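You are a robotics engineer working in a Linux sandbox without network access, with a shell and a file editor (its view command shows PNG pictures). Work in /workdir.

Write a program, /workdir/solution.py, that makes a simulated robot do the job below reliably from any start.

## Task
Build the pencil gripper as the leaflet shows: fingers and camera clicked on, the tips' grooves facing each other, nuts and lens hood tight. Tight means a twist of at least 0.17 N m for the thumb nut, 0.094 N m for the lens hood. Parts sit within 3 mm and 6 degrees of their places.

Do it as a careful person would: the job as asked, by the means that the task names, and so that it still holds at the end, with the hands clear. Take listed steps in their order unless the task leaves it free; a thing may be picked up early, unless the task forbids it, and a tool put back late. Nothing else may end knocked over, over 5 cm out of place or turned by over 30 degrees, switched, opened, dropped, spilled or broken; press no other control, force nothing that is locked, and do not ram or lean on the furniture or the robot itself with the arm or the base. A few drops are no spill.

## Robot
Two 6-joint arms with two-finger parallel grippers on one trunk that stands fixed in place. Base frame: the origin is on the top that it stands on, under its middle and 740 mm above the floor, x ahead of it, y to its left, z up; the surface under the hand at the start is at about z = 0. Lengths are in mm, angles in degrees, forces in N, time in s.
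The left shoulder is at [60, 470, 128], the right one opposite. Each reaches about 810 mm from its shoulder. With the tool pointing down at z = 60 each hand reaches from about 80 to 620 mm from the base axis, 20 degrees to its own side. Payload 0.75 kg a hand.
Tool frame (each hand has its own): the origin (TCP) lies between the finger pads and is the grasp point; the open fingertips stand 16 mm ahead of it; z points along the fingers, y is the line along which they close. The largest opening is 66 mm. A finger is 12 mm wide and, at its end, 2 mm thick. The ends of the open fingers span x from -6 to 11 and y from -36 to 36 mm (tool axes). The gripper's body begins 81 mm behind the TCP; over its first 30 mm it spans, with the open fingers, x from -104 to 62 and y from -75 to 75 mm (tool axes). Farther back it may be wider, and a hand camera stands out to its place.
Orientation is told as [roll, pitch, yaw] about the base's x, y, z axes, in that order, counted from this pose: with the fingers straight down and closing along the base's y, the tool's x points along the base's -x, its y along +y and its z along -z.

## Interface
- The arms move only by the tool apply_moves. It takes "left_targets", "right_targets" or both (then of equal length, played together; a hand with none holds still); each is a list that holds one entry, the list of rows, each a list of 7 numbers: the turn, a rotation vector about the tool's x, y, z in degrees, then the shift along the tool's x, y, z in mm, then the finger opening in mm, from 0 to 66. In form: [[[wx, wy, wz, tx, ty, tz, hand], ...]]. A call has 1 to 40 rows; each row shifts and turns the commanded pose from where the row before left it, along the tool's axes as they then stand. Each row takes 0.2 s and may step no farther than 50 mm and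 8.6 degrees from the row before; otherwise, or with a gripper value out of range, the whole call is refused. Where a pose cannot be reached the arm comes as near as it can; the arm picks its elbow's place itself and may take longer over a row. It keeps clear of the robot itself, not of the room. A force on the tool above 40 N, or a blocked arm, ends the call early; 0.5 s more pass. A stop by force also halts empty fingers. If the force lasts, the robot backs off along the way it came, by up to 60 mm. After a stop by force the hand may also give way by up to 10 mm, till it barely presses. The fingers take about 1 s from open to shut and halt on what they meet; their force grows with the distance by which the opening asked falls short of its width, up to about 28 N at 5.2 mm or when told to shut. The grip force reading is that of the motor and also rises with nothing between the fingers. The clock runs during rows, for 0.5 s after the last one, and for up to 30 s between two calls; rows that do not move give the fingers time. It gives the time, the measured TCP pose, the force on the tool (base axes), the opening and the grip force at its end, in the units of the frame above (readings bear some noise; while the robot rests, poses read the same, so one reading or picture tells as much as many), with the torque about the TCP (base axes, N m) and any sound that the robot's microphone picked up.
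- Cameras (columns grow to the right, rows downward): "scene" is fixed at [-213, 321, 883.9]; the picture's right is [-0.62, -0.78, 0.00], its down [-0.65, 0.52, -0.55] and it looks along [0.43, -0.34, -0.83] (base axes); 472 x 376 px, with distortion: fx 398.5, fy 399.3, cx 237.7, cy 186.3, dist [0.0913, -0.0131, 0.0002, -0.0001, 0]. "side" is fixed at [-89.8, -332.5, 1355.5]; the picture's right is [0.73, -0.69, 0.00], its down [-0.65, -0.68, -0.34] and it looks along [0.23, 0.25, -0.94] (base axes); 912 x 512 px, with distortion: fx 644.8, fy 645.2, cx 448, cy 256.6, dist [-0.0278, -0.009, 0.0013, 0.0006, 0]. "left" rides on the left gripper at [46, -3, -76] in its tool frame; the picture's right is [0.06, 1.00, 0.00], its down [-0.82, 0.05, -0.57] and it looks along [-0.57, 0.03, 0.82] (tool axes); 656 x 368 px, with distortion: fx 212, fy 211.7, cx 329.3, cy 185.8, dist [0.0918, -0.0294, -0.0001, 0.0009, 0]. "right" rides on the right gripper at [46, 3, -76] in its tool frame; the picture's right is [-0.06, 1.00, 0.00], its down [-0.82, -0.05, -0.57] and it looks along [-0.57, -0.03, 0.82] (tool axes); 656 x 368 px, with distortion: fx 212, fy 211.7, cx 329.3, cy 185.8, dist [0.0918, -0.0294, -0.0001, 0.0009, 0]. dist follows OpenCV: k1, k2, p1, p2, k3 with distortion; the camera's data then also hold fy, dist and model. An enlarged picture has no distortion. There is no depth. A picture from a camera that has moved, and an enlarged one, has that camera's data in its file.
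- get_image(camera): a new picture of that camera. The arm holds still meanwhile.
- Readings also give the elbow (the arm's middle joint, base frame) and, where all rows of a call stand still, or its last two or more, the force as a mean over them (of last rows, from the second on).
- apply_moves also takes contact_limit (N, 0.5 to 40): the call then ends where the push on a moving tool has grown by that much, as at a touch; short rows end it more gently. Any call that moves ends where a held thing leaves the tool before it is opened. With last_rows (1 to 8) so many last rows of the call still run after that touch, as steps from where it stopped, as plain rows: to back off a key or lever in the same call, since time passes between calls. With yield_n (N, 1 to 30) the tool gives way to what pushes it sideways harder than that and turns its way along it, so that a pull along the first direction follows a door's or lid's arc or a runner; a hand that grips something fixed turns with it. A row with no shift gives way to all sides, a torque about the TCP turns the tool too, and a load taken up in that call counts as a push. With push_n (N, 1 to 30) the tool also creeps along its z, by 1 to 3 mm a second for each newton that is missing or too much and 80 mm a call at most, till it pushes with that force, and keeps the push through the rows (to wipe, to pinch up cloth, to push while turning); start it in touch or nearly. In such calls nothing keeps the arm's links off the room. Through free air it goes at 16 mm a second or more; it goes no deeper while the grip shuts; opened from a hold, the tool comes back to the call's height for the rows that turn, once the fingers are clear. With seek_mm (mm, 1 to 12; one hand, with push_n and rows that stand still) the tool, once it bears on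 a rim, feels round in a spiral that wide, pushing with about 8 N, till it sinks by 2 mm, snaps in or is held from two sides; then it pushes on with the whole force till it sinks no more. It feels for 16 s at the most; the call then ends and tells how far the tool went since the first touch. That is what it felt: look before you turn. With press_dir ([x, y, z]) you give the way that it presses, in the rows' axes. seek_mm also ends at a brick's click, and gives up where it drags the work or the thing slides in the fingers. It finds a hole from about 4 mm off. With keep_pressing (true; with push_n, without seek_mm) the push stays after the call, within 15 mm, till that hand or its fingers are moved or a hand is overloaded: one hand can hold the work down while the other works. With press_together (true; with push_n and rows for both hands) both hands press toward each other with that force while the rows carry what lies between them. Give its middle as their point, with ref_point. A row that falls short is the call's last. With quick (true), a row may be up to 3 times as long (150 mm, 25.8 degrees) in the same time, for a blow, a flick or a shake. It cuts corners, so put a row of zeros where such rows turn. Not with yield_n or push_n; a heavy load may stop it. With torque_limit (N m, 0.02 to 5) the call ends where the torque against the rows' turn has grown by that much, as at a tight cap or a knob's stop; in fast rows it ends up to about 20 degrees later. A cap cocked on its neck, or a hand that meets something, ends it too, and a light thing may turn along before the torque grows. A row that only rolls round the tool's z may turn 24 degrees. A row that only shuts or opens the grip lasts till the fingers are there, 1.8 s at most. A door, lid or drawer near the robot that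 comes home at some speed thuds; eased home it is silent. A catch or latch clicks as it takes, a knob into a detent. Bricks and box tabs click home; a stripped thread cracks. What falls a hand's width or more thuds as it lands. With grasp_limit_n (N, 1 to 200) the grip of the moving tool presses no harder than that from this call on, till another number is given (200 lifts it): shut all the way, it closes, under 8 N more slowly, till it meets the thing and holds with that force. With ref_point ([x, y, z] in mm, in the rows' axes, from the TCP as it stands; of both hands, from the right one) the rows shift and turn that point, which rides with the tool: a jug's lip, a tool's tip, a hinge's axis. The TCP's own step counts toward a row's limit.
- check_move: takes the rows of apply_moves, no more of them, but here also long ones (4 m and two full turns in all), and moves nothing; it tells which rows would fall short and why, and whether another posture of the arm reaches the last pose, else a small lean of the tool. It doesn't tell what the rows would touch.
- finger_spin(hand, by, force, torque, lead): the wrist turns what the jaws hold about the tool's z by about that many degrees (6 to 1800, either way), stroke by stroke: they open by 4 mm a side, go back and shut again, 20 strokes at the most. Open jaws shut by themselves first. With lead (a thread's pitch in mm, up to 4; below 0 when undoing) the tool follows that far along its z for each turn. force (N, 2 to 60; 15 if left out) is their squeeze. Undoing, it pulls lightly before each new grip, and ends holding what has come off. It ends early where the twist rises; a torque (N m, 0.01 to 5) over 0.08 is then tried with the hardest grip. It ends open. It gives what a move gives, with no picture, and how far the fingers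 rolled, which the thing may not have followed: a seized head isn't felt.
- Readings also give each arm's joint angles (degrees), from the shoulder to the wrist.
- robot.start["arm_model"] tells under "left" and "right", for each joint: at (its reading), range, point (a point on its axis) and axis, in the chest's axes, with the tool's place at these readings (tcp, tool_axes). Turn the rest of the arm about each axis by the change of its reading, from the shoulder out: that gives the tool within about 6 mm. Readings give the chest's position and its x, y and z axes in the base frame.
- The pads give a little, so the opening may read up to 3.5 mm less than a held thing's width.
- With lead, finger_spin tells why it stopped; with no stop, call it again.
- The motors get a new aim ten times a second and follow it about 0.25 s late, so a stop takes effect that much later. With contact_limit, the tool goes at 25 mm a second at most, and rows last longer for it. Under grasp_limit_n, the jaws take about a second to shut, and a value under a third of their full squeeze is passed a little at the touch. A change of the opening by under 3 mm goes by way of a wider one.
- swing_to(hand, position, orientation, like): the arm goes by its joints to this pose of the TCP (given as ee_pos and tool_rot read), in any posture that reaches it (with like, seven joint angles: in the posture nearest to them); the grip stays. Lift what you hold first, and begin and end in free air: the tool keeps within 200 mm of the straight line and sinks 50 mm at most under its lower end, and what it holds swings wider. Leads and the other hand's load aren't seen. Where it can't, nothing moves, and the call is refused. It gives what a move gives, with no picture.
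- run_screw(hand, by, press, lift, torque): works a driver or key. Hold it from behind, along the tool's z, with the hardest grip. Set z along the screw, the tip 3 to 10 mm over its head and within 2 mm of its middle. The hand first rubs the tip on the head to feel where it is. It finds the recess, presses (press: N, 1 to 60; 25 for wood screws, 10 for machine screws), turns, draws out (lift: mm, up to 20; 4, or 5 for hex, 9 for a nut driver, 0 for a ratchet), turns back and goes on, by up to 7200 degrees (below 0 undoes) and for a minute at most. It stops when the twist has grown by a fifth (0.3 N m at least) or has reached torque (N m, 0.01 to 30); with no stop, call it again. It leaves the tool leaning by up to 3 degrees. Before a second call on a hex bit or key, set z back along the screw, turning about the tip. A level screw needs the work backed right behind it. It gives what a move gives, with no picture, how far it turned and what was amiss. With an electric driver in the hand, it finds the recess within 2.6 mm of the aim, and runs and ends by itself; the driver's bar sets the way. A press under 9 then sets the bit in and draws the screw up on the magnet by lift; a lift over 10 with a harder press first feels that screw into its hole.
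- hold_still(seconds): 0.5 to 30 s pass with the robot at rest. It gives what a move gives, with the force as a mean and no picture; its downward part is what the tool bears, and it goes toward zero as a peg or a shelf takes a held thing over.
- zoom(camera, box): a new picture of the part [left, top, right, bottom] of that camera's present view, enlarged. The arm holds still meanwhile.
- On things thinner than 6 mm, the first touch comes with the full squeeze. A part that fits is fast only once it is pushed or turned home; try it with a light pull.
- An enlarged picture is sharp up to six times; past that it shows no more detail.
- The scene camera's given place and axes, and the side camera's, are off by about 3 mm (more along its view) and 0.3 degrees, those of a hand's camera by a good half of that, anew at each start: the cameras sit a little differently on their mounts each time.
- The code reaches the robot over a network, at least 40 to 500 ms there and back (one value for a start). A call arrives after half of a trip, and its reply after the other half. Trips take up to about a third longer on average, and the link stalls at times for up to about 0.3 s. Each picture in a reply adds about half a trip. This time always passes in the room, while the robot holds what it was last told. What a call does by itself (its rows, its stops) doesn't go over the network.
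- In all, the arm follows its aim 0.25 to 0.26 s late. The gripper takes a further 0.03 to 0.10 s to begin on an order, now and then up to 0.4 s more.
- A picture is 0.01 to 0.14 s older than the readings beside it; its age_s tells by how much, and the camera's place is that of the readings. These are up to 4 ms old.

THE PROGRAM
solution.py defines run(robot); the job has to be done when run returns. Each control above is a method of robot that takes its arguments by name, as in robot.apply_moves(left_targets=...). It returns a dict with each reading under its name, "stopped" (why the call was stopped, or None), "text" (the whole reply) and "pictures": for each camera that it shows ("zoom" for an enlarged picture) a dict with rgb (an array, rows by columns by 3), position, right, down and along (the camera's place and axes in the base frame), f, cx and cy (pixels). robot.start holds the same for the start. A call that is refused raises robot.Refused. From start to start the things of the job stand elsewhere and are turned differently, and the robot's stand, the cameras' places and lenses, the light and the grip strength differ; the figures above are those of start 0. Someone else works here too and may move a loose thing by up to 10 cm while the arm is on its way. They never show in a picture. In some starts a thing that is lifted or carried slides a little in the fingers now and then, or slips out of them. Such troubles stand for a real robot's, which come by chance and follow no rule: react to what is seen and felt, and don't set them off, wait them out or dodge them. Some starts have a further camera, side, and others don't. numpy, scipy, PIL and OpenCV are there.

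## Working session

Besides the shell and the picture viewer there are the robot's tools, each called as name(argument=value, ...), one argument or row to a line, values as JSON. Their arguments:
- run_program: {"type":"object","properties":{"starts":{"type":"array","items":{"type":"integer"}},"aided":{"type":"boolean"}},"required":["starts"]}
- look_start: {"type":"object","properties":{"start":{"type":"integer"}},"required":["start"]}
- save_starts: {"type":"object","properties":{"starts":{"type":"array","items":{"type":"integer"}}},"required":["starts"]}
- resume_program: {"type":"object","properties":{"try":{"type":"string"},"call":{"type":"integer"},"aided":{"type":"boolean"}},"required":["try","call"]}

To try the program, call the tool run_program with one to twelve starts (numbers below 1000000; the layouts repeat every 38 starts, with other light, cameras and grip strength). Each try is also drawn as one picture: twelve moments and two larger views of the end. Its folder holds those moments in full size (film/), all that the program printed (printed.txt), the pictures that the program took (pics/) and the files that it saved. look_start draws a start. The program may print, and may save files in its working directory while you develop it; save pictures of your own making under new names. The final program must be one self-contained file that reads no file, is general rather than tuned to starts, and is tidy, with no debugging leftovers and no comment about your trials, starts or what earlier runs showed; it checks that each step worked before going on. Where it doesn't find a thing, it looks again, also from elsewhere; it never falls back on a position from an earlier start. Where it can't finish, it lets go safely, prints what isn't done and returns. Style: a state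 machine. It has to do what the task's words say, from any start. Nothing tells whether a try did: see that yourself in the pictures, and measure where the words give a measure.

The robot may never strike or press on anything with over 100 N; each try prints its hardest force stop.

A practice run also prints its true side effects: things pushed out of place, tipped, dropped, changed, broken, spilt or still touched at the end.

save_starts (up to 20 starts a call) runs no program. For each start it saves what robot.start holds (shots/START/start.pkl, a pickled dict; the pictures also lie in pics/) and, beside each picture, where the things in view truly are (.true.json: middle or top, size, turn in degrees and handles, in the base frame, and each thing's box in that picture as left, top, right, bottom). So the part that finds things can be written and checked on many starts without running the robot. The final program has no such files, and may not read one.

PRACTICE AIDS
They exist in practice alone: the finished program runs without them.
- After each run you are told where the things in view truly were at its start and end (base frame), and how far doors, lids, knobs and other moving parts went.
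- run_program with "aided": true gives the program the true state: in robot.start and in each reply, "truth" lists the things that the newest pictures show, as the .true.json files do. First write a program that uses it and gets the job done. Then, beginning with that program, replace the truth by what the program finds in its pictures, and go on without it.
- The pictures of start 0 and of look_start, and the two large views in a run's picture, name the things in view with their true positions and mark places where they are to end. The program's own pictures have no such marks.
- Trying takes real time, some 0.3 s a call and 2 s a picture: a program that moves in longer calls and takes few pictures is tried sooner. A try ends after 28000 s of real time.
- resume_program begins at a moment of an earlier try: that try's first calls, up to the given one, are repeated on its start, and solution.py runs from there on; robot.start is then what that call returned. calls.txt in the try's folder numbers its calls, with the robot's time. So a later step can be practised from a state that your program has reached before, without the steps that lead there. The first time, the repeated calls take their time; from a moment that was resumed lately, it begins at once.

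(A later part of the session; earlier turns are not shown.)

```bash
cd /workdir/dev; cat p_find.py; cat x_debug.py; cat tr.py; cat ld.py; cat ov.py
```

```text
from p_sight import *

# ---------------------------------------------------------------- finding things

def likely_places(picture, kind, colours, free, scale):
    """Pixels round which edges of all directions and the kind's tints lie thick; scale is in pixels to the mm."""
    gx, gy = (cv2.Scharr(cv2.resize(picture.tone, colours.shape[1::-1], interpolation=cv2.INTER_AREA), -1, *way) / 32
              for way in ((1, 0), (0, 1)))
    tensor = np.dstack([(gx * gx).sum(2), (gx * gy).sum(2), (gy * gy).sum(2)])
    tinted = cv2.dilate(np.max([likeness(colours, tint) for tint in kind.tints], 0), np.ones((3, 3)))
    weight, size = free * tinted / (tensor[..., 0] + tensor[..., 2] + 0.1), 0.45 * kind.radius * scale / COARSE
    xx, xy, yy = cv2.GaussianBlur(tensor * weight[..., None], (0, 0), size, borderType=cv2.BORDER_CONSTANT).transpose(2, 0, 1)
    corner = ((xx + yy) / 2 - np.hypot((xx - yy) / 2, xy)) * size
    vs, us = np.nonzero((corner >= cv2.dilate(corner, np.ones((2 * int(size) + 1,) * 2))) & (corner > 0.12))
    return (np.c_[us, vs][np.argsort(-corner[vs, us])[:6]] + 0.5) * COARSE - 0.5


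def on_plane(picture, camera, pixel, height):
    ray = camera[:3, :3] @ np.r_[picture.rays(pixel), 1]
    return camera[:3, 3] + ray * (height - camera[2, 3]) / ray[2]


class Sighting:
    """A fit of a kind that lies on the table in one of its lays, or is propped (lay None).
    Of two readings of one place, that with more edges to show is worth more."""

    def __init__(self, kind, T, fit, score, lay):
        self.kind, self.T, self.fit, self.score, self.lay = kind, T, fit, score, lay
        self.worth = (score - FOUND) * np.sqrt(fit.length)

    def enter(self, eye, picture, thing=None):
        """Makes it a thing of the cell, or what is known of this thing."""
        thing = thing or eye.cell.add(self.kind, self.T, 0)
        thing.put_down(None, self.T, spread(50, 30) if self.lay is None else on_table(self.T, 50, 30), self.lay is None)
        thing.score, thing.resting = self.score, self.kind.rest is not None and self.lay is self.kind.lays[0]
        eye.accept(picture, thing, self.fit, self.kind.centre, self.kind.radius)
        return thing


def table_sightings(eye, picture, screen, kind, pixel, lay):
    """Tries the kind near the pixel, lying in this way and turned every way."""
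    camera, shape, centre, trials = eye.place(picture), kind.shape_at(lay), carry(lay, kind.centre), []
    spot = on_plane(picture, camera, pixel, centre[2])
    size = kind.radius * picture.f / norm(spot - camera[:3, 3])
    shrink, period = int(np.clip(size / 22, 2, 5)), 360 if lean_of(lay) > 1 else kind.period
    for yaw in np.linspace(0, period, int(period * DEG * size / (2.6 * shrink)) + 1, endpoint=False):
        T = at(*spot[:2], 0, yaw) @ at(*-centre[:2]) @ lay
        for score, shift, _ in slide(picture, shape, inv(camera) @ T, 0.8 * size + 8, screen, shrink, 1):
            if score > 0.33:
                trials.append((score, pose(on_plane(picture, camera, pixel + shift, centre[2]) - spot) @ T))
    for _, T in sorted(trials, key=lambda trial: -trial[0])[:4]:
        H = adjoint(inv(T)) @ eye.frame.motion()
        doubt = H @ eye.cell.estimate.cov @ H.T + on_table(T, 6, 8)
        fit = refine(picture, shape, inv(camera) @ T, inv(camera) @ T, doubt, screen, 3 + 2 * shrink, 4)
        yield Sighting(kind, T, fit, eye.rate(picture, shape, fit, screen), lay)


def ranked(sightings):
    return sorted((each for each in sightings if each.worth > 0), key=lambda each: -each.worth)


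def see_again(eye, picture):
    """Sees again the known things in the picture. Tells which of them should show well and don't."""
    missing = []
    for thing in sorted(eye.cell.lying(), key=lambda thing: -thing.kind.radius):
        share = eye.in_view(picture, thing)
        if share > 0.6 and eye.recognise(picture, thing) < 0.25 and share > 0.9:
            missing.append(thing)
    return missing


def scan(eye, picture, wanted, tipped=()):
    """Adds things of the wanted kinds, of which some may have tipped over.
    A thing of a poor score gives way to a better reading of the same place."""
    cell = eye.cell
    colours, scale = eye.colours(picture, picture.coarse()), picture.f / eye.frame.pose()[2, 3]
    for small in (False, True):
        doubtful = [thing for thing in cell.lying() if thing.score < SURE and thing.kind.radius <= 50]
        screen = eye.screen(picture, doubtful)
        free = 1 - cv2.dilate(covered(picture, screen), np.ones((3, 3)))
        if small:
            free *= 1 - too_broad(clutter(eye, picture, screen))
        for each in ranked(each for kind in wanted if (kind.radius <= 50) == small
                           for pixel in likely_places(picture, kind, colours, free, scale)
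                           for lay in (kind.lays if kind in tipped else kind.lays[:1])
                           for each in table_sightings(eye, picture, screen, kind, pixel, lay)):
            centre = carry(eye.place(picture) @ each.fit.T, each.kind.centre)
            rivals = [thing for thing in cell.things if thing.holds(centre, 4)]
            if all(thing in doubtful and thing.score < each.score - 0.03 for thing in rivals):
                cell.things = [thing for thing in cell.things if thing not in rivals]
                each.enter(eye, picture)


def sides_of(kind, step):
    """Directions, step radians apart, from which the kind can be seen; those that look alike count once."""
    index = np.arange(int(4 * np.pi / step ** 2)) + 0.5
    z, angle = 1 - 2 * index / len(index), index * np.pi * (3 - np.sqrt(5))
    likes, kept = np.array(kind.likes)[:, :3, :3], np.zeros((0, 3))
    for way in np.c_[np.sqrt(1 - z * z) * np.cos(angle), np.sqrt(1 - z * z) * np.sin(angle), z]:
        if not (kept @ (likes @ way).T > np.cos(0.7 * step)).any():
            kept = np.r_[kept, [way]]
    return kept


def unexplained(picture, known):
    """The picture with little heed for the edges of the known shape."""
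    marks = np.zeros(picture.size[::-1], np.uint8)
    us, vs = picture.project(outline(known, SAME, picture, None, 2)[0]).round().astype(int).clip(0, picture.size - 1).T
    marks[vs, us] = 1
    return picture.heeding(1 - 0.75 * cv2.dilate(marks, round_kernel(7)))


def propped_sightings(eye, picture, screen, kind, spot):
    """Tries the kind with its middle near the spot, turned every way in space. The picture heeds no known edges."""
    camera, middle, trials = eye.place(picture), pose(kind.centre), []
    spot, shape = carry(inv(camera), spot), kind.shape.placed(inv(middle))
    size = kind.radius * picture.f / norm(spot)
    shrink = int(np.clip(size / 14, 1, 10))
    for way in sides_of(kind, 0.3):
        facing = aligning(way, -unit(spot))
        for score, shift, spin in slide(picture, shape, pose(spot) @ facing, 0.7 * size + 8, None, shrink, 1, np.arange(0, 360, 10) * DEG):
            trials.append((score, shifted_in_view(picture, pose(spot, rot(unit(spot) * spin)) @ facing, shift)))
    for _, T in sorted(trials, key=lambda trial: -trial[0])[:8]:
        doubt = spread((4, 4, 0.06 * norm(spot)), 12, middle @ aligning((0, 0, 1), unit(T[:3, 3]) @ T[:3, :3]))
        T = start = T @ inv(middle)
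        for reach in (4 + 2 * shrink, 6):
            fit = refine(picture, kind.shape, T, start, doubt, screen, reach, 4)
            T = fit.T
        yield Sighting(kind, camera @ T, fit, eye.rate(picture, kind.shape, fit, screen, False), None)


def propped_guesses(eye, picture, kind, terrain):
    """The few places of a panorama where the kind most likely lies on other things."""
    known, camera, sightings = eye.screen(picture), eye.place(picture), []
    picture = unexplained(picture, known)
    colours = eye.colours(picture, picture.coarse())
    free = cv2.resize(picture.heed ** 2, colours.shape[1::-1], interpolation=cv2.INTER_AREA) * (1 - too_broad(clutter(eye, picture, known)))
    for pixel in likely_places(picture, kind, colours, free, picture.f / (camera[2, 3] - 40)):
        for height in (15, 65, 110, 150):
            spot = on_plane(picture, camera, pixel, height)
            if terrain.clearance(ring(disc(kind.radius), 0) + spot, 12) < 25 + 0.5 * kind.radius:
                sightings += [each for each in propped_sightings(eye, picture, known, kind, spot) if terrain.bears(kind, each.T, 20)]
    best = []
    for each in sorted(sightings, key=lambda each: -each.score):
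        if each.score > 0.3 and all(norm(carry(each.T, kind.centre) - carry(other.T, kind.centre)) > 30 for other in best):
            best.append(each)
    return best[:3]


def study(eye, kind, T, terrain):
    """Looks closely where the kind seems to lie at T, and enters the best reading: on the table, or on other things."""
    picture, middle = eye.aim(carry(T, kind.shape.corners()), 20 + 0.3 * kind.radius), carry(T, kind.centre)
    see_again(eye, picture)
    screen, pixel = eye.screen(picture), picture.project(carry(inv(eye.place(picture)), middle))
    lying = ranked(each for lay in kind.lays for each in table_sightings(eye, picture, screen, kind, pixel, lay))
    propped = ranked(each for each in propped_sightings(eye, unexplained(picture, screen), screen, kind, middle)
                     if terrain.bears(kind, each.T, 8) and all(each.fit.quality > other.fit.quality + 0.05 for other in lying[:1]))
    return any(each.enter(eye, picture) for each in ranked(lying[:1] + propped[:1])[:1])


def confirm(eye, part):
    """Looks closely at a loose part and at its neighbours. Tells whether it is there, be it turned or tipped over."""
    kind, picture = part.kind, eye.aim(part.corners(), 22)
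    looser = spread(3, 6, pose(kind.centre)) if part.propped else on_table(part.pose(), 6, 10)
    fit, screen = eye.refit(picture, part, [(SAME, looser)]), eye.screen(picture, [part])
    score = max(eye.rate(picture, part.shape(), fit, screen, not part.propped), fit.quality - CLEAR + FOUND)
    pixel = picture.project(carry(inv(eye.place(picture)), part.middle()))
    others = ranked(each for lay in kind.lays if not part.propped for each in table_sightings(eye, picture, screen, kind, pixel, lay))
    if others and others[0].worth > 1.15 * Sighting(kind, None, fit, score, None).worth:
        others[0].enter(eye, picture, part)
    elif score < FOUND or not eye.see(picture, part, fit=fit):
        return False
    for thing in eye.cell.lying():
        if thing is not part and thing.kind is not BASE and eye.in_view(picture, thing) > 0.6:
            eye.recognise(picture, thing)
    return True


def round_kernel(size):
    return cv2.getStructuringElement(cv2.MORPH_ELLIPSE, (size, size))


def clutter(eye, picture, known):
    """The coarse pixels that show neither bare table, nor a mere line on it, nor the known shape."""
    edges = norm(np.dstack([cv2.Scharr(picture.tone, -1, 1, 0), cv2.Scharr(picture.tone, -1, 0, 1)])) / 32 > 0.4
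    busy = cv2.resize(edges.astype(np.float32), tuple(picture.size // COARSE), interpolation=cv2.INTER_AREA) > 0.3
    busy |= likeness(eye.colours(picture, picture.coarse()), 'table') < 0.2
    busy = (busy & (cv2.dilate(covered(picture, known), round_kernel(11)) == 0)).astype(np.uint8)
    return cv2.morphologyEx(cv2.morphologyEx(busy, cv2.MORPH_CLOSE, round_kernel(17)), cv2.MORPH_OPEN, round_kernel(13))


def too_broad(busy):
    """The clutter that is too broad to be a small part, as a printed card is."""
    core = (cv2.blur(busy.astype(np.float32), (61, 31)) > 0.8).astype(np.uint8)
    return cv2.dilate(core, np.ones((35, 65))) * cv2.morphologyEx(busy, cv2.MORPH_CLOSE, round_kernel(31))


class Ground:
    """Where the table has been seen bare, and where something stands that is none of the known things."""
    CORNER, SIZE, STEP = np.array([-200, -900]), np.array([1100, 1800]), 4

    def __init__(self):
        self.seen, self.bare = np.zeros((2, *self.SIZE // self.STEP), bool)
        self.height = self.wall = np.zeros(self.seen.shape, np.float32)

    def mark(self, eye, picture, camera):
        busy = clutter(eye, picture, sum(thing.shape().placed(inv(camera) @ thing.pose()) for thing in eye.cell.things))
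        cells = (np.indices(self.seen.shape).transpose(1, 2, 0) + 0.5) * self.STEP + self.CORNER
        pixels = picture.project(carry(inv(camera), np.pad(cells, ((0, 0), (0, 0), (0, 1)))))
        seen = picture.inside(pixels, 12)
        self.seen |= seen
        self.bare |= seen & (picture.sample(pixels / COARSE, cv2.dilate(busy, round_kernel(3)))[..., 0] == 0)
        self.rebuild()

    def rebuild(self):
        """Unknown things are taken to be as high as a tall part. Behind the last bare place, a card may lean."""
        rows = np.arange(len(self.bare), dtype=np.float32)[:, None]
        last = np.where(self.seen.any(0), (self.bare * rows).max(0, keepdims=True), len(rows)).astype(np.float32)
        last = cv2.morphologyEx(last, cv2.MORPH_OPEN, np.ones((1, 21)))
        self.wall = np.clip((rows - np.maximum(last, (440 - self.CORNER[0]) / self.STEP)) * self.STEP * 1.85, 0, 268)
        self.height = np.maximum(self.wall, 60 * (self.seen & ~self.bare & (self.wall == 0)))
        self.height = np.maximum(self.height, cv2.dilate(self.wall * (self.wall > 65), np.ones((5, 5))))

    def walled(self, point):
        return self.wall[tuple(np.clip((point[:2] - self.CORNER) // self.STEP, 0, np.array(self.wall.shape) - 1).astype(int))] > 25


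def covered(picture, shape):
    """The coarse pixels that the shape, given in the camera's axes, covers."""
    width, height = picture.size // COARSE
    pixels = (np.dstack(np.meshgrid(np.arange(width), np.arange(height))).reshape(-1, 2) + 0.5) * COARSE - 0.5
    return (shape.cast(picture.rays(pixels))[1] >= 0).reshape(height, width).astype(np.float32)


class Cell:
    """The robot and all that it knows of its table."""

    def __init__(self, robot):
        self.link, self.estimate, self.ground, self.things = Link(robot), Estimate(), Ground(), []
        self.arms = self.link.arms = [Arm(self.link, self.estimate, side) for side in ('left', 'right')]
        for arm in self.arms:
            arm.eye = Eye(self, arm)
            self.add(PEDESTAL, at(*arm.shoulder[:2, 3]), 0)
        self.add(POLE, at(), 0)

    def add(self, kind, T, doubt):
        self.things.append(Thing(self.estimate, kind, None, T, doubt))
        return self.things[-1]

    def lying(self):
        """The base and the loose parts."""
        return [thing for thing in self.things if thing.parent is None and (thing.kind.grips or thing.kind is BASE)]

    def take_up(self, part, arm, turn, hold):
        """The fingers have shut on the part: they centre it and square it, and leave the rest of its pose as it was.
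        From here on its axes are those of the turn of its symmetry that the hold goes by."""
        if part.resting:
            self.add(part.kind.rest, part.pose(), on_table(part.pose(), 1.5, 2))
        off = twist_between(PADS, inv(arm.pose()) @ part.pose() @ turn @ hold @ PADS) * (1, 0, 1, 0, 1, 0)
        part.resting, part.held = False, True
        part.put(arm.tool, twisted(PADS, off) @ inv(hold @ PADS), spread(0.1, 0.3))
        part.loosen(in_hand(part, 0.4, 1.0))
from p_job import *
# dev only: trace to trace.txt, overlays to ov_*.jpg, states to state_*.pkl / pic_*.gz
import os,sys,time,pickle,gzip
np.set_printoptions(precision=2,suppress=True,linewidth=200)
_T=open('trace.txt','w');_N=[0,0,0.];_T0=time.process_time()
def say(*a): print(f'[{_N[0]}]',*a,file=_T,flush=True)
def tw(t): return np.r_[t[:3],t[3:]/DEG].round(2)
_call=Link.call
def call(self,name,**k):
    r=_call(self,name,**k);_N[0]+=1
    if name in('apply_moves','finger_spin','hold_still','swing_to'):
        s=k.get('hand') or ('left' if 'left_targets' in k else 'right');a=[x for x in self.arms if x.side==s][0]
        more=[l for l in r['text'].split('\n') if not l.startswith(('left','right','chest','t:','stops so far','chest'))]
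        qc=solve_joints(a.sign,inv(a.shoulder)@a.command)
        say('    ',name[:5],s[0],len(k.get(s+'_targets',[[]])[0]),a.pose()[:3,3].round(1),'lag',wrap(qc-a.joints).round(2),'F',a.force.round(1),'' if not any(t.parent is a.tool for t in _C[0].things) else 'h %.1f'%[t for t in _C[0].things if t.parent is a.tool][0].pose()[2,3],'Mz',r[s+'_wrist_torque'][2],'w',a.width,'g',r[s+'_grasp_force'],{x:v for x,v in k.items() if not x.endswith('targets') and name!='swing_to'} or '',*more)
    return r
Link.call=call
def dots(im,p,shape,X,screen,sp,c):
    for u,v in p.project(carry(X,outline(shape,X,p,screen,sp)[0])).round().astype(int):
        if 0<=v<im.shape[0] and 0<=u<im.shape[1]: im[v,u]=c
def bright(p): return (255*(p.rgb/255.)**.7).astype(np.uint8)
def save(im,name): _N[1]+=1;cv2.imwrite(f'ov_{_N[0]:04d}_{_N[1]:03d}_{name.split()[-1]}.jpg',im[...,::-1],[1,92])
def draw(picture,shape,T,screen,name,T0=None):
    im=bright(picture)
    if T0 is not None: dots(im,picture,shape,T0,screen,7,(255,0,255))
    dots(im,picture,shape,T,screen,3,(0,255,255));save(im,name)
_refit=Eye.refit
def refit(self,picture,thing,*a):
    T0=thing.pose();c0=self.cell.estimate.cov[thing.slot,thing.slot].copy();f=_refit(self,picture,thing,*a)
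    if abs(c0-self.cell.estimate.cov[thing.slot,thing.slot]).max()>0: say('  LOOSE fit',thing.kind.name,tw(twist_between(T0,self.place(picture)@f.T)))
    return f
Eye.refit=refit
def logged(name):
    fn=getattr(Eye,name)
    def g(self,picture,thing,*a,fit=None):
        T0=inv(self.place(picture))@thing.pose();a=list(a)
        if a and isinstance(a[-1],Fit): fit=a.pop()
        f=fit or self.fit(picture,thing);sc=self.screen(picture,[thing]);r=fn(self,picture,thing,*a,fit=f)
        if picture.size[0]!=STRIP[0]:
            say('  fit',self.name,thing.kind.name,'q %.2f n %d f %.0f'%(f.quality,f.length,picture.f),'moved',tw(twist_between(T0,f.T)),'score %.2f'%r if name=='recognise' else '')
            if name=='see' and (thing.kind is not BASE or f.quality<.6): draw(picture,thing.shape(),f.T,sc,thing.kind.name,T0)
        return r
    setattr(Eye,name,g)
logged('see');logged('recognise')
_enter=Sighting.enter
def enter(self,eye,picture,thing=None):
    r=_enter(self,eye,picture,thing)
    if picture.size[0]!=STRIP[0] or _J[0].base:
        say('  SIGHTED',self.kind.name,'lay',None if self.lay is None else [l is self.lay for l in self.kind.lays].index(True),r.middle().round(),'up',r.pose()[2,:3],'score %.2f q %.2f'%(self.score,self.fit.quality))
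        if picture.size[0]!=STRIP[0]: draw(picture,r.shape(),self.fit.T,None,'new'+self.kind.name.split()[-1])
    return r
Sighting.enter=enter
_confirm=confirm
def confirm(eye,part):
    r=_confirm(eye,part)
    if not r: p=_P[0];draw(p,part.shape(),inv(eye.place(p))@part.pose(),None,'gone'+part.kind.name.split()[-1])
    return r
_pg=propped_guesses
def propped_guesses(eye,p,kind,terrain):
    t=time.process_time();r=_pg(eye,p,kind,terrain);im=bright(p)
    for g in r: dots(im,p,kind.shape,g.fit.T,None,2,(255,255,0))
    say('  guesses %.0fs'%(time.process_time()-t),[(carry(g.T,kind.centre).round().tolist(),round(float(g.score),2)) for g in r])
    if r: save(im,'guess')
    return r
_study=study
def study(eye,kind,T,terrain):
    r=_study(eye,kind,T,terrain)
    if not r: p=_P[0];draw(p,kind.shape,inv(eye.place(p))@T,None,'none'+kind.name.split()[-1]);say('  STUDY none',carry(T,kind.centre).round())
    return r
_proof=proof
def proof(*a):
    r=_proof(*a)
    if sys._getframe(1).f_code.co_name=='examine': say('  proof %.2f'%r)
    return r
_scan=scan
def scan(eye,p,*a,**k):
    _scan(eye,p,*a,**k);im=bright(p)
    for t in eye.cell.lying(): dots(im,p,t.shape(),inv(eye.place(p))@t.pose(),None,2,(0,255,255))
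    save(im,'pan')
def groundmap(c):
    G=c.ground;im=np.dstack([np.minimum(G.height*3,255),G.bare*90,G.seen*90]).astype(np.uint8);im=cv2.resize(im,None,fx=2,fy=2,interpolation=0)
    for t in c.things: cv2.polylines(im,[((cv2.convexHull(t.corners()[:,:2].astype(np.float32))[:,0]-G.CORNER)/2)[:,::-1].astype(np.int32)],True,(255,255,255))
    cv2.imwrite(f'ground_{_N[0]:04d}.png',im[::-1,::-1][70:480,140:-140,::-1])
def calib(a): say('  calib',a.side,a.links.offsets.round(2),tw(twist_between(a.shoulder,a.stand.local)),tw(twist_between(a.mount,a.camera.local)),tw(twist_between(np.eye(4),a.tool.local)))
_C=[None];_J=[None];_P=[None];_S=[''];_ci=Cell.__init__;_ji=Job.__init__
def ci(self,robot): _C[0]=self;_ci(self,robot)
def ji(self,robot): _J[0]=self;_ji(self,robot)
Cell.__init__=ci;Job.__init__=ji
def traced(name):
    f=getattr(Job,name)
    def g(self,*a):
        e=self.errand;_S[0]=name;st=self.step if self.remaining() else None
        say('==',name,STEPS.index(st) if st else 19,'cpu %.0f'%time.process_time(),*a)
        if name in('approach','grasp') or name=='carry' and e.take.opening is None: say('   plan',e.arm.side,e.part.kind.name,e.part.pose()[:3,3].round(),'tilt %.0f'%lean_of(e.part.pose()),'cost %.1f'%e.cost,'lean %.0f'%lean_of(e.hold.tool),'w %.1f'%e.hold.width,'open',e.take.opening,e.put and e.put.opening,'ROUGH'*e.hold.rough,'yaw %.0f'%yaw_of(e.grasp_pose()@DOWN),'RELAY %s'%e.spot[:3,3].round() if e.spot is not None else '')
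        if name in('insert','press','release','start_thread','centre') and e.part.held: say('   part vs seat',tw(twist_between(self.place(),e.part.pose())),'in hand',tw(twist_between(inv(e.hold.tool),e.part.local)))
        r=f(self,*a)
        if name=='verify' and st in self.mounted: say('   MOUNTED',e.part.kind.name,tw(twist_between(st.seat,e.part.local)),'base',self.base.pose()[:3,3],'%.2f'%yaw_of(self.base.pose()));calib(e.arm)
        if name in('survey','search'): say('   things',[(t.kind.name.split()[-1],*map(int,t.pose()[:2,3]),round(float(t.score),2)) for t in self.cell.lying() if name=='survey' or t.kind is st.kind]);groundmap(self.cell)
        return r
    setattr(Job,name,g)
for n in 'survey search calibrate choose approach grasp review carry rethink set_down lay_aside align insert wiggle press centre start_thread run_down tighten release verify inspect finish recover back_off return_to_thread let_go report'.split(): traced(n)

KN={k.name:k for k in globals().copy().values() if isinstance(k,Kind)}
class P(pickle.Pickler):
    def persistent_id(s,o):
        if isinstance(o,Kind) and KN.get(o.name) is o: return o.name
        if isinstance(o,Step): return 'step %d'%STEPS.index(o)
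        if o is _C[0].link.robot: return 'robot'
        if isinstance(o,type) and globals().get(o.__name__) is o: return 'class '+o.__name__
    def reducer_override(s,o):
        if isinstance(o,Picture): return object.__new__,(Picture,),{k:v for k,v in o.__dict__.items() if k in('f','centre','size','read','turn')}
        if isinstance(o,Eye): return object.__new__,(Eye,),dict(o.__dict__,data={'dist':o.data['dist']})
        if isinstance(o,Thing): return object.__new__,(Thing,),dict(o.__dict__,relief=None)
        if type(o).__name__ in globals() and globals()[type(o).__name__] is type(o): return object.__new__,(type(o),),o.__dict__
        return NotImplemented
def load(f,robot):
    class U(pickle.Unpickler):
        def persistent_load(s,i): return robot if i=='robot' else globals()[i[6:]] if i.startswith('class ') else STEPS[int(i[5:])] if i.startswith('step ') else KN[i]
    return U(gzip.open(f,'rb')).load()
def dump(o,f):
    try:
        with gzip.open(f,'wb',1) as g: P(g).dump(o)
    except Exception as x: say('no state',x)
_choose=Job.choose
def choose(self):
    dump(self,f'state_{_N[0]}.gz');return _choose(self)
Job.choose=choose
def kept(name):
    fn=getattr(Eye,name)
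    def g(self,*a,**k):
        p=_P[0]=fn(self,*a,**k);dump((_J[0],self,p,cv2.imencode('.jpg',p.rgb,[1,98,cv2.IMWRITE_JPEG_SAMPLING_FACTOR,0x111111])[1],_S[0]),f'pic_{_N[0]}.gz');return p
    setattr(Eye,name,g)
kept('aim');kept('panorama')
def resume(robot,f):
    j=_J[0]=load(f,robot);_C[0]=j.cell;_N[0]=int(f.split('_')[-1][:-3]);j.survey=j.choose;j.run()
# tr.py RUN [from] [to] [-v] : compact view of a trace
import sys,glob,re
v='-v' in sys.argv;a=[x for x in sys.argv[1:] if x!='-v']
d=glob.glob(f'/workdir/runs/{a[0]}')[0];lo=int(a[1]) if len(a)>1 else 0;hi=int(a[2]) if len(a)>2 else 1e9
st=''
for l in open(d+'/trace.txt'):
    m=re.match(r'\[(\d+)\]\s*(.*)',l)
    if not m: continue
    n,t=int(m[1]),re.sub(r' +',' ',m[2]).replace('[ ','[').replace(' ]',']')
    if t.startswith('=='): st=t.split()[1]
    if not lo<=n<=hi: continue
    if t.startswith(('apply','swing','finge','hold_')):
        extra=re.search(r' g [-\d.]+ (.*)',t);extra=extra[1].strip() if extra else ''
        if not v:
            if st not in('insert','wiggle','press','tighten','screw') and not extra: continue
            t=re.sub(r'lag \[.*?\] ','',t);t=re.sub(r' Mz [-\d.]+','',t) if st not in('tighten','screw') else t;t=t.replace('apply ','')
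    elif not v and (t.startswith('calib') or t.startswith('fit') and float(re.search(r' q ([\d.]+)',t)[1])>.6 or t.startswith('==') and st not in('insert','wiggle','recover','align','set_down')): continue
    print(n,t[:420])
# exec(open('ld.py').read()) with a dev build; j=state(run,call); j,eye,p=shot(run,call)
import os,sys,glob
os.environ['OMP_NUM_THREADS']=os.environ['OPENBLAS_NUM_THREADS']='1'
os.makedirs('/tmp/ld',exist_ok=True);os.chdir('/tmp/ld')
exec(compile(open('/workdir/solution.py').read(),'/workdir/solution.py','exec'))
def rundir(run): return glob.glob(f'/workdir/runs/{run}')[0]
def state(run,n):
    j=_J[0]=load(f'{rundir(run)}/state_{n}.gz',None);_C[0]=j.cell;return j
def shot(run,n):
    j,eye,q,jpg,st=load(f'{rundir(run)}/pic_{n}.gz',None);_C[0]=j.cell;_J[0]=j;R=q.read
    p=Picture(dict(rgb=cv2.imdecode(jpg,1),f=q.f,cx=q.centre[0]+.5,cy=q.centre[1]+.5,position=R[:3,3],right=R[:3,0],down=R[:3,1],along=R[:3,2]));p.turn=q.turn
    return j,eye,p
def show(*ims,cols=2):
    h=max(i.shape[0] for i in ims);w=max(i.shape[1] for i in ims);ims=[np.pad(i,((0,h-i.shape[0]),(0,w-i.shape[1]),(0,0))) for i in ims];cols=min(cols,len(ims))
    while len(ims)%cols: ims.append(ims[0]*0)
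    cv2.imwrite('/tmp/v.png',np.vstack([np.hstack(ims[i:i+cols]) for i in range(0,len(ims),cols)])[...,::-1])
# ov.py RUN COLS SCALE pattern... : montage of overlay jpgs (patterns match file names)
from vis import *
import glob,sys
d=glob.glob(f'../runs/{sys.argv[1]}')[0];F=[]
for p in sys.argv[4:]: F+=sorted(glob.glob(f'{d}/ov_*{p}*'))
sc=float(sys.argv[3])
sheet([label(cv2.resize(np.array(Image.open(f)),None,fx=sc,fy=sc,interpolation=cv2.INTER_AREA),f.split('/ov_')[-1][:-4]) for f in F],int(sys.argv[2]))
print(len(F))
```

```bash
cd /workdir/dev; for s in 17 18 22 23 24 26 27 28 21; do echo "== $s"; grep -n "== recover" ../runs/025_start$s/trace.txt | cut -c1-120 | head -8; done; python tr.py 025_start17 205 240 -v | cut -c1-260
```

```text
== 17
120:[113] == recover 1 cpu 90 a move was stopped
321:[232] == recover 4 cpu 113 the hand does not get to the jaw guide
328:[235] == recover 4 cpu 113 no clear way was found
331:[235] == recover 4 cpu 114 no clear way was found
334:[235] == recover 4 cpu 115 no clear way was found
337:[235] == recover 4 cpu 115 no clear way was found
340:[235] == recover 4 cpu 116 no clear way was found
343:[235] == recover 4 cpu 116 no clear way was found
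== 18
195:[162] == recover 2 cpu 70 the light ring does not go in
202:[166] == recover 2 cpu 78 the light ring is not seen in the hand
209:[170] == recover 2 cpu 85 the light ring is not seen in the hand
220:[176] == recover 2 cpu 93 the light ring is not seen in the hand
520:[344] == recover 7 cpu 133 the hand does not get to the toothed jaw
527:[347] == recover 7 cpu 134 no clear way was found
530:[347] == recover 7 cpu 135 no clear way was found
533:[347] == recover 7 cpu 135 no clear way was found
== 22
257:[195] == recover 4 cpu 88 the hand does not get to the jaw guide
273:[206] == recover 4 cpu 94 the hand does not get to the jaw guide
289:[217] == recover 4 cpu 98 the hand does not get to the jaw guide
305:[228] == recover 4 cpu 103 the hand does not get to the jaw guide
== 23
307:[242] == recover 5 cpu 118 no way was found to take the pinion to its seat
316:[248] == recover 5 cpu 123 no way was found to take the pinion to its seat
325:[254] == recover 5 cpu 127 no way was found to take the pinion to its seat
== 24
138:[120] == recover 2 cpu 85 the hand does not get to the light ring
154:[131] == recover 2 cpu 89 the hand does not get to the light ring
170:[142] == recover 2 cpu 93 the hand does not get to the light ring
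186:[153] == recover 2 cpu 97 the hand does not get to the light ring
202:[164] == recover 2 cpu 100 the hand does not get to the light ring
218:[175] == recover 2 cpu 104 the hand does not get to the light ring
1339:[865] == recover 17 cpu 208 a move was stopped
1455:[935] == recover 18 cpu 232 the lens hood is not seen in the hand
== 26
582:[374] == recover 9 cpu 123 no way was found to take the ball bearing to its seat
594:[381] == recover 9 cpu 133 no way was found to take the ball bearing to its seat
605:[387] == recover 9 cpu 141 no way was found to take the ball bearing to its seat
615:[393] == recover 9 cpu 150 no way was found to take the ball bearing to its seat
626:[399] == recover 9 cpu 158 no way was found to take the ball bearing to its seat
== 27
243:[183] == recover 4 cpu 80 the hand does not get to the jaw guide
258:[193] == recover 4 cpu 87 the hand does not get to the jaw guide
273:[203] == recover 4 cpu 92 the hand does not get to the jaw guide
289:[214] == recover 4 cpu 103 the hand does not get to the jaw guide
304:[224] == recover 4 cpu 107 the hand does not get to the jaw guide
319:[234] == recover 4 cpu 113 the hand does not get to the jaw guide
334:[244] == recover 4 cpu 118 the hand does not get to the jaw guide
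351:[255] == recover 4 cpu 126 the hand does not get to the jaw guide
== 28
1081:[709] == recover 14 cpu 171 the grooved tip is not fast in its seat
1164:[759] == recover 14 cpu 189 the grooved tip is not fast in its seat
1184:[774] == recover 14 cpu 191 the way up was stopped
1208:[786] == recover 14 cpu 195 the grooved tip is not fast in its seat
1238:[804] == recover 14 cpu 217 the way up was stopped
1258:[816] == recover 14 cpu 223 the grooved tip is not fast in its seat
1265:[818] == recover 14 cpu 224 the grooved tip is not where it was
1375:[884] == recover 15 cpu 250 no way was found to take the grooved tip to its seat
== 21
200:[161] == recover 3 cpu 68 the motor shell is not where it was
1502:[1011] == recover 18 cpu 181 the fingers missed the lens hood
1537:[1038] == recover 18 cpu 182 the fingers missed the lens hood
205 apply l 6 [264.7 44.5 123.2] lag [0.06 -0.55 0.51 -0.18 -0.73 0.11] F [1.5 -1.6 3.] h 97.0 Mz -0.02 w 55.2 g 27.6 
206 apply l 3 [265.2 45.6 122.4] lag [-0.17 -1.16 -0.14 0.02 -0.37 -0.] F [-2.2 4.1 -2.] h 96.2 Mz -0.09 w 55.2 g 27.9 
207 apply l 3 [266.4 45. 122.5] lag [0.05 -2.38 -0.04 -0.06 -0.48 0.09] F [4.1 -8.4 -0.5] h 96.3 Mz 0.05 w 55.2 g 27.5 
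208 apply l 3 [266. 45.5 122.6] lag [0.04 -2.41 -0.09 0.21 -0.02 0.11] F [4.2 -8.8 -1.2] h 96.4 Mz -0.03 w 55.2 g 27.7 
209 fit left motor shell q 0.75 n 1745 f 212 moved [-0.11 -0.33 0. -0.33 -0. 0.01] 
209 fit left base q 0.70 n 578 f 212 moved [0.18 -0.11 -0.12 -0.02 0.01 0.03] 
209 fit left light ring q 0.82 n 669 f 212 moved [-0.09 -0.12 -0.19 0.07 -0.03 -0.08] 
210 apply l 3 [265.3 45.1 122.9] lag [0.07 -2.45 -0.07 -0.05 -0.57 0.12] F [3.2 -7.4 -0.8] h 96.7 Mz 0.01 w 55.2 g 27.4 
211 apply l 3 [266.3 44.4 123.2] lag [0.03 -2.48 -0.04 -0.09 -0.31 -0.01] F [5.9 -11.7 0.3] h 97.0 Mz 0.01 w 55.2 g 27.8 
212 apply l 3 [265.6 45.6 123.3] lag [0.04 -1.19 -0.11 -0.03 -0.09 0.03] F [2. -4.3 0.2] h 97.1 Mz 0.01 w 55.2 g 28.2 
213 apply l 3 [265.5 45.6 123.4] lag [0.05 -1.24 -0.03 -0.05 -0.64 0.19] F [-1. 1.4 -1.8] h 97.2 Mz -0.01 w 55.2 g 27.9 
214 apply l 3 [266.5 43.8 123.2] lag [0.06 -1.27 -0.03 -0.04 -0.11 0.14] F [2.1 -4.2 0.3] h 97.0 Mz -0.04 w 55.2 g 27.6 
215 apply l 3 [265.8 45.3 123.2] lag [0.03 -1.24 -0.06 -0. -0.02 0.13] F [1.6 -4.3 0.4] h 97.0 Mz -0.05 w 55.2 g 27.4 
216 fit left motor shell q 0.74 n 1755 f 212 moved [0.03 -0.26 0.02 -0.16 -0.06 -0.06] 
216 fit left base q 0.72 n 538 f 212 moved [-0.15 0.02 0.06 -0. 0.01 0.03] 
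216 fit left light ring q 0.81 n 659 f 212 moved [-0.07 -0.11 -0.17 0.17 -0.05 -0.02] 
217 apply l 3 [265.9 45.9 116.5] lag [0.14 0.03 -0.22 -0.12 -0.07 0.21] F [0.4 -1.5 2.5] h 90.3 Mz 0.03 w 55.2 g 27.8 
217 == insert 3 cpu 110
217 part vs seat [-0.77 -0. 54.28 -0.51 0.82 -0.2] in hand [1.3 -0.28 -0.25 -0.73 -0.68 -0.09]
218 apply l 6 [265.3 45.1 108.5] lag [0.08 -2.62 0.68 0.07 -0.8 0.03] F [6. -11.3 0.2] h 82.3 Mz -0.01 w 55.2 g 27.3 
219 apply l 6 [265.8 45.9 100.4] lag [-0.07 -0.21 0.45 0.03 -0.67 -0.05] F [0.8 -2.3 3.1] h 74.2 Mz -0.03 w 55.2 g 27.3 
220 apply l 6 [265.6 46.1 90.8] lag [0.22 -0.2 0.15 -0.08 -0.31 0.1] F [1.7 -2.3 3.1] h 64.6 Mz 0.07 w 55.2 g 28.1 
221 apply l 6 [265.6 46.2 79.8] lag [0.06 -0.24 -0.08 0.11 0.02 0.03] F [2.8 -4.9 3.] h 53.6 Mz -0.01 w 55.2 g 27.8 
222 apply l 6 [265.7 46.2 70.5] lag [0.08 -0.27 0.32 -0.02 -0.54 -0.09] F [1.1 -1. 2.7] h 44.3 Mz 0.03 w 55.2 g 27.8 
223 apply l 6 [265.9 45.5 62.2] lag [0.07 -0.21 0.41 -0.01 -0.49 0.] F [1.6 -1.8 8.3] h 36.0 Mz 0.0 w 55.2 g 27.9 
223 == press 3 cpu 110
223 part vs seat [-0.09 0.22 -0.03 -0.02 0.1 0.13] in hand [1.3 -0.28 -0.25 -0.73 -0.68 -0.09]
224 apply l 5 [265.9 45.3 62.1] lag [0.07 0.21 0.79 -0.03 -1.14 -0.03] F [2.2 -3.8 18.4] h 35.9 Mz 0.06 w 55.2 g 27.6 
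224 == release 3 cpu 110
224 part vs seat [0.18 0.28 -0.1 0.02 -0.02 0.04] in hand [1.3 -0.28 -0.25 -0.73 -0.68 -0.09]
225 apply l 1 [265.6 45.7 62.2] lag [0.03 -1.18 -0.15 -0.04 -0.19 -0.08] F [0.5 1.8 -1.] h 35.9 Mz -0.02 w 55.2 g 27.7 
226 apply l 3 [264. 45.5 62.1] lag [-0.16 -1.13 -0.25 -0.02 -0.18 -0.28] F [2.6 -4.7 0.5] h 35.9 Mz 0.03 w 64.2 g 0.1 
227 apply l 9 [262.1 46.8 104.8] lag [-0.08 -2.4 -0.81 -0.05 0.01 0.05] F [-0.7 0.4 -4.9] Mz -0.05 w 64.2 g 0.1 
227 == verify 3 cpu 110
228 apply l 3 [262.2 46.7 105.5] lag [-0.07 -2.33 -0.78 -0.08 -0. 0.02] F [-0.1 -0.4 -5.2] Mz 0.0 w 64.2 g 0.0 
229 fit left base q 0.65 n 1788 f 341 moved [0.04 0. -0.66 -0.14 0.03 -0.03] 
229 proof 0.60
229 fit left motor shell q 0.69 n 2023 f 341 moved [-0.21 -0.39 -0.08 0.88 -0.2 0.19] 
229 MOUNTED motor shell [-0.18 -0.36 -0.12 0.84 -0.2 0.19] base [265.74 47.47 -0.] -90.32
229 calib left [-1.21 -0.38 -0.07 5.12 0.44 3.06] [-0.76 2.77 -0.01 0.01 0.05 0.1] [1.31 1.07 -1.81 -0.05 0.1 -0.06] [0.09 0.02 -0.08 -0.04 0.02 -0.01]
229 == choose 4 cpu 111
229 == approach 4 cpu 111
229 plan left jaw guide [213. 460. -0.] tilt 0 cost 4.4 lean 32 w 56.0 open 66 64 yaw 85 
230 apply l 37 [212.4 447.2 62.1] lag [-15.82 -0.22 2.24 5.73 0.55 13.56] F [-4.4 -1.6 0.] Mz -0.05 w 64.2 g 0.1 
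231 fit left jaw guide q 0.85 n 1872 f 316 moved [-0.16 -0.18 0.8 -0.1 -0.49 0.22] 
232 == recover 4 cpu 113 the hand does not get to the jaw guide
232 == back_off 4 cpu 113
233 apply l 4 [207.4 428.2 63.4] lag [-15.03 1.74 0.12 6.11 1.48 12.63] F [7.4 1.1 -1.4] Mz -0.02 w 64.2 g 0.1 
234 apply l 3 [207. 428.1 63.5] lag [-15.16 1.86 0.06 6.17 1.5 12.64] F [7.6 0.4 -1.1] Mz 0.04 w 64.2 g 0.1 
235 apply l 12 [184.1 413.4 107.9] lag [-18.54 7.12 -4.45 7.93 2.86 9.42] F [-5.3 3. -2.3] Mz 0.03 w 64.2 g 0.0 
235 == choose 4 cpu 113
235 == search 4 cpu 113
235 == recover 4 cpu 113 no clear way was found
235 == choose 4 cpu 113
235 == search 4 cpu 113
235 == recover 4 cpu 114 no clear way was found
235 == choose 4 cpu 114
235 == search 4 cpu 114
235 == recover 4 cpu 115 no clear way was found
235 == choose 4 cpu 115
235 == search 4 cpu 115
235 == recover 4 cpu 115 no clear way was found
235 == choose 4 cpu 115
235 == search 4 cpu 115
235 == recover 4 cpu 116 no clear way was found
235 == choose 4 cpu 116
235 == search 4 cpu 116
235 == recover 4 cpu 116 no clear way was found
235 == choose 4 cpu 116
235 == search 4 cpu 116
235 == recover 4 cpu 117 no clear way was found
235 == choose 4 cpu 117
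235 == search 4 cpu 117
235 == recover 4 cpu 117 no clear way was found
235 == choose 4 cpu 117
235 == search 4 cpu 117
235 == recover 4 cpu 118 no clear way was found
235 == choose 4 cpu 118
235 == search 4 cpu 118
235 == recover 4 cpu 119 no clear way was found
235 == choose 4 cpu 119
235 == search 4 cpu 119
235 == recover 4 cpu 119 no clear way was found
235 == choose 4 cpu 119
235 == search 4 cpu 119
235 == recover 4 cpu 120 no clear way was found
235 == choose 4 cpu 120
235 == finish 4 cpu 120
236 apply l 31 [315.2 335.7 302.2] lag [-24.22 9.85 -7.77 3.05 3.68 6.76] F [-5.2 3.9 -4.5] Mz 0.02 w 64.2 g 0.0 
236 == report 4 cpu 120
```

```bash
cd /workdir/runs/025_start17; ls | grep -v -e ^ov_ -e ^pic_ -e ^state_ -e ^ground_; sed -n 228,238p calls.txt | cut -c1-400; cat printed.txt | tail -30 | cut -c1-300; grep -h "short" ../0*/trace.txt | cut -c1-250 | sort | uniq -c | sort -rn | head
```

```text
calls.txt
film
film.png
pics
printed.txt
solution.py
trace.txt
228 442.2 s apply_moves
229 442.4 s zoom
230 449.4 s apply_moves
231 449.5 s zoom
232 451.6 s check_move
233 453.0 s apply_moves
234 454.3 s apply_moves
235 457.3 s apply_moves
236 471.3 s apply_moves
a move was stopped
the hand does not get to the jaw guide
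no clear way was found
no clear way was found
no clear way was found
no clear way was found
no clear way was found
no clear way was found
no clear way was found
no clear way was found
no clear way was found
no clear way was found
no clear way was found
no clear way was found
not mounted: jaw guide, pinion, toothed jaw, toothed jaw, slotted cover, ball bearing, thumb nut, thumb nut, gripper finger, gripper finger, grooved tip, grooved tip, camera post, camera, lens hood
      4 [50] {'stopped': None, 'text': "right hand would fall short: row 2 (row 2: the arm would meet the robot's body; short by 43.0 mm and 0.0 degrees; no clear posture reaches the last pose from here)", 'right hand would fall short': "row 2 (row 2: the ar
      4 [50] {'stopped': None, 'text': "right hand would fall short: row 2 (row 2: the arm would meet the robot's body; short by 42.0 mm and 0.0 degrees; no clear posture reaches the last pose from here)", 'right hand would fall short': "row 2 (row 2: the ar
      1 [50] {'stopped': None, 'text': "right hand would fall short: row 2 (row 2: the arm would meet the robot's body; short by 44.0 mm and 0.0 degrees; no clear posture reaches the last pose from here)", 'right hand would fall short': "row 2 (row 2: the ar
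      1 [50] {'stopped': None, 'text': "right hand would fall short: row 2 (row 2: the arm would meet the robot's body; short by 41.0 mm and 0.0 degrees; no clear posture reaches the last pose from here)", 'right hand would fall short': "row 2 (row 2: the ar
```

```bash
cd /workdir/dev; python tr.py 025_start24 100 200 -v | cut -c1-230 | grep -v "fit \|calib" | head -90
```

```text
100 apply r 3 [269.5 49.8 64.8] lag [-0.05 -2.36 -0.88 0.11 0.22 -0.06] F [3.5 8.1 -2.4] h 34.8 Mz 0.02 w 29.2 g 32.9 
101 apply r 3 [268.9 50.3 64.8] lag [-0.04 -2.55 -0.63 0.43 0.12 0.07] F [5.5 12.7 -1.] h 34.8 Mz 0.05 w 29.2 g 32.6 
102 apply r 3 [267.9 50.7 65.] lag [-0.05 -2.63 -0.61 0.22 0.03 -0.17] F [4.1 9.7 -2.3] h 35.0 Mz 0.02 w 29.2 g 33.1 
104 apply r 3 [268.2 50.3 64.6] lag [-0.02 -2.67 -0.75 0.03 0.15 -0.28] F [6. 13.4 -1.3] h 34.8 Mz -0.04 w 29.2 g 33.1 
105 apply r 3 [268.2 50.3 64.9] lag [-0.06 -2.82 -0.56 0.1 -0.02 -0.07] F [3.5 8. -3.4] h 35.1 Mz -0.04 w 29.2 g 33.0 
107 apply r 3 [268. 50.4 65.5] lag [-0.06 -2.83 -0.58 0.05 -0.02 -0.1] F [3.2 6.7 -3.5] h 35.8 Mz -0.01 w 29.2 g 33.1 
109 apply r 3 [267.6 49.8 60.2] lag [-0.06 0.04 -0.59 0.03 -0.01 -0.08] F [-2.5 -5. 1.4] h 30.5 Mz 0.03 w 29.2 g 33.4 
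109 == insert 1 cpu 83
109 part vs seat [-0.53 0.49 2.49 -0.2 0.67 0.23] in hand [0.08 -0.02 1.14 0.21 0.71 0.38]
110 apply r 6 [267.5 50.8 57.7] lag [-0.17 -1.35 0.36 0.27 -0.9 -0.3] F [2.9 6. 6.5] h 28.0 Mz 0.0 w 29.2 g 32.3 
110 == press 1 cpu 83
110 part vs seat [0.79 0.68 0.02 0.03 0.07 0.17] in hand [0.08 -0.02 1.14 0.21 0.71 0.38]
111 apply r 5 [267.6 50.7 57.5] lag [-0.08 0.64 -0.77 -0.19 0.33 0.11] F [2.1 5.6 12.3] h 27.9 Mz 0.03 w 29.2 g 33.1 
111 == release 1 cpu 84
111 part vs seat [1.07 0.5 -0.13 -0.1 -0.71 0.13] in hand [0.08 -0.02 1.14 0.21 0.71 0.38]
112 apply r 1 [267.6 50.7 57.6] lag [-0.04 -1.37 -0.57 0.04 -0.01 -0.06] F [5.3 11.2 2.8] h 28.0 Mz 0.01 w 29.2 g 33.1 
113 apply r 3 [267.4 50. 56.7] lag [-0.03 -1.36 -0.74 0.06 -0. -0.08] F [3.8 9. 0.9] h 27.1 Mz -0.01 w 38.2 g 0.0 
114 apply r 9 [267.6 49.3 99.5] lag [-0.05 -2.69 -1.2 -0.01 0.39 0.12] F [-0.2 0.1 -4.9] Mz 0.04 w 38.2 g 0.0 
114 == verify 1 cpu 84
115 apply r 3 [267.6 49.5 101.9] lag [-0.06 -2.45 -1.19 -0.03 0.39 0.11] F [2.3 5.4 -2.6] Mz 0.04 w 66.0 g 0.1 
116 proof 0.56
116 MOUNTED motor [-0.48 -0.94 0.1 -0.32 -0.02 -0.51] base [268.31 49.06 0.01] -89.99
116 == choose 2 cpu 84
116 == approach 2 cpu 84
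116 plan left light ring [15. 318. -0.] tilt 0 cost 3.4 lean 24 w 56.0 open 66 64 yaw -33 
117 apply r 32 [379.6 -441.6 285.4] lag [0.15 0.17 -1.06 -0.09 0.3 0.38] F [-6.8 -0.4 -5.9] Mz 0.06 w 66.0 g 0.1 
118 apply l 36 [21.4 312.9 66.3] lag [-0.26 -1.05 0. 0.13 -0.24 -0.28] F [-0.1 -7.2 -0.9] Mz -0.07 w 65.8 g 0.0 
120 == recover 2 cpu 85 the hand does not get to the light ring
120 == back_off 2 cpu 85
121 apply l 1 [21.3 313.4 66.9] lag [-0. -0.69 -0.38 -0.04 -0.06 0.04] F [-0.5 -6.1 -1.5] Mz 0.01 w 65.8 g 0.2 
122 apply l 3 [21.3 313.5 67.1] lag [-0.01 -0.61 -0.4 -0.01 -0.08 0.06] F [0. -5.2 -1.9] Mz 0.0 w 65.8 g 0.1 
123 apply l 9 [21.6 313.6 114.9] lag [0.08 -1.1 -0.77 -0.03 0.15 0.26] F [1.4 -0.7 -5.5] Mz 0.02 w 65.8 g 0.1 
123 == choose 2 cpu 85
123 == search 2 cpu 85
124 apply l 26 [34.3 225.2 284.2] lag [0.12 0.03 -0.75 -0.03 -0.01 0.23] F [1.1 6.2 -3.8] Mz -0.07 w 65.8 g 0.0 
127 SIGHTED light ring lay 0 [15. 318. 4.] up [0. -0. 1.] score 0.83 q 0.83
127 things [('ring', 15, 317, 0.83)]
127 == choose 2 cpu 88
127 == approach 2 cpu 88
127 plan left light ring [15. 318. -0.] tilt 0 cost 3.4 lean 24 w 56.0 open 66 64 yaw 147 
128 apply l 40 [10.5 307.9 253.1] lag [-6.87 -2.27 33.93 1.65 -49.58 -32.83] F [-1.1 -8.1 2.8] Mz 0.06 w 65.8 g 0.0 
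129 apply l 19 [16.2 314.6 67.2] lag [-0.92 -1.13 0.03 0.27 0.31 -0.82] F [-0.1 -7.3 -0.7] Mz -0.08 w 65.8 g 0.0 
131 == recover 2 cpu 89 the hand does not get to the light ring
131 == back_off 2 cpu 89
132 apply l 1 [15.1 314.8 67.] lag [-0.34 -1.01 -0.4 -0.14 0.05 -0.3] F [-0.2 0.3 -3.9] Mz -0.04 w 65.8 g 0.1 
133 apply l 3 [14.7 314.6 67.2] lag [-0.51 -1.02 -0.33 -0.13 0.03 -0.5] F [0.8 0.3 -3.5] Mz 0.01 w 65.8 g 0.1 
134 apply l 9 [14.7 313.5 112.] lag [-0.12 0.08 -0.61 0.07 0.31 -0.03] F [-0.1 7.2 -2.6] Mz 0.04 w 65.8 g 0.0 
134 == choose 2 cpu 89
134 == search 2 cpu 89
135 apply l 40 [55.6 239.4 281.9] lag [4.9 1.48 -3.17 0.32 -1.55 40.6] F [0.8 6.5 -4.9] Mz -0.04 w 65.8 g 0.1 
136 apply l 15 [35. 226.2 285.] lag [0.15 0.1 -0.69 -0.03 -0.27 0.27] F [1.2 7. -4.5] Mz -0.03 w 65.8 g 0.1 
139 SIGHTED light ring lay 0 [15. 318. 4.] up [0. -0. 1.] score 0.84 q 0.84
139 things [('ring', 15, 317, 0.84)]
139 == choose 2 cpu 91
139 == approach 2 cpu 92
139 plan left light ring [15. 318. -0.] tilt 0 cost 8.4 lean 24 w 56.0 open 66 64 yaw -33 
140 apply l 31 [22.5 313.1 65.8] lag [-0.13 -0.97 0.05 0.22 -0.38 -0.16] F [0.1 -6.2 -0.2] Mz -0.06 w 65.8 g 0.1 
142 == recover 2 cpu 93 the hand does not get to the light ring
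142 == back_off 2 cpu 93
143 apply l 1 [23.4 313.2 65.4] lag [0.26 -0.89 -0.4 0.04 0.02 0.12] F [-0.7 -6.7 -1.9] Mz 0.02 w 65.8 g 0.0 
144 apply l 3 [23.4 313.2 65.8] lag [0.25 -0.71 -0.43 0.05 0.01 0.13] F [0.4 -5.7 -3.5] Mz 0.04 w 65.8 g 0.1 
145 apply l 9 [22.2 313.6 110.1] lag [-0.31 0.34 -0.86 -0.07 0.42 -0.3] F [0.1 6.5 -2.] Mz 0.04 w 65.8 g 0.0 
145 == choose 2 cpu 93
145 == search 2 cpu 93
146 apply l 26 [34.7 225. 284.3] lag [0.14 0.12 -0.7 -0.1 -0.25 0.34] F [1. 6.8 -4.3] Mz -0.03 w 65.8 g 0.1 
149 SIGHTED light ring lay 0 [15. 318. 4.] up [0. -0. 1.] score 0.84 q 0.84
149 things [('ring', 15, 317, 0.84)]
149 == choose 2 cpu 95
149 == approach 2 cpu 95
149 plan left light ring [15. 318. -0.] tilt 0 cost 8.4 lean 24 w 56.0 open 66 64 yaw 147 
150 apply l 40 [9.8 308.4 254.3] lag [-6.79 -1.28 33.86 1.33 -49.14 -33.13] F [-1.5 -7.3 2.5] Mz 0.08 w 65.8 g 0.0 
151 apply l 19 [18.5 314.9 69.] lag [-0.06 -0.89 0.27 0.35 -0.59 -0.06] F [0.2 -6.8 -0.5] Mz -0.08 w 65.8 g 0.0 
153 == recover 2 cpu 97 the hand does not get to the light ring
153 == back_off 2 cpu 97
154 apply l 1 [19.2 316. 69.2] lag [0.24 -0.7 -0.41 0.06 -0.27 0.06] F [-1.3 -1. -4.8] Mz 0.05 w 65.8 g 0.1 
155 apply l 3 [19.2 315.8 69.3] lag [0.24 -0.72 -0.36 0.06 -0.29 0.05] F [-0.4 -2. -4.2] Mz 0.02 w 65.8 g 0.1 
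156 apply l 9 [18. 315.4 115.1] lag [-0.12 0.31 -0.64 -0.28 0.22 0.06] F [0.3 6.6 -2.6] Mz 0.08 w 65.8 g 0.0 
156 == choose 2 cpu 97
156 == search 2 cpu 97
157 apply l 40 [81.3 240.9 276.2] lag [10.03 1.62 -4.23 2.05 -1.21 45.01] F [-0.7 6.2 -3.7] Mz -0.01 w 65.8 g 0.1 
158 apply l 16 [34.7 224.9 283.8] lag [0.11 0.14 -0.79 -0.04 -0.31 -0.09] F [0.8 6.5 -4.3] Mz -0.02 w 65.8 g 0.1 
161 SIGHTED light ring lay 0 [15. 318. 4.] up [0. -0. 1.] score 0.84 q 0.84
161 things [('ring', 15, 317, 0.84)]
161 == choose 2 cpu 99
161 == approach 2 cpu 99
161 plan left light ring [15. 318. -0.] tilt 0 cost 10.3 lean 30 w 4.0 open 18 18 ROUGH yaw -33 RELAY [140. -25. 0.]
162 apply l 29 [-2.9 299.7 65.6] lag [-0.15 0.7 0.01 -0.59 -0.48 0.04] F [-0.7 -1.3 4.] Mz 0.09 w 65.8 g 0.0 
164 == recover 2 cpu 100 the hand does not get to the light ring
164 == back_off 2 cpu 100
165 apply l 1 [-2.2 301.4 65.4] lag [-0.16 -0.78 -0.38 -0.36 -0.3 -0.02] F [-1.9 -4. -4.9] Mz -0.13 w 65.8 g 0.0 
```

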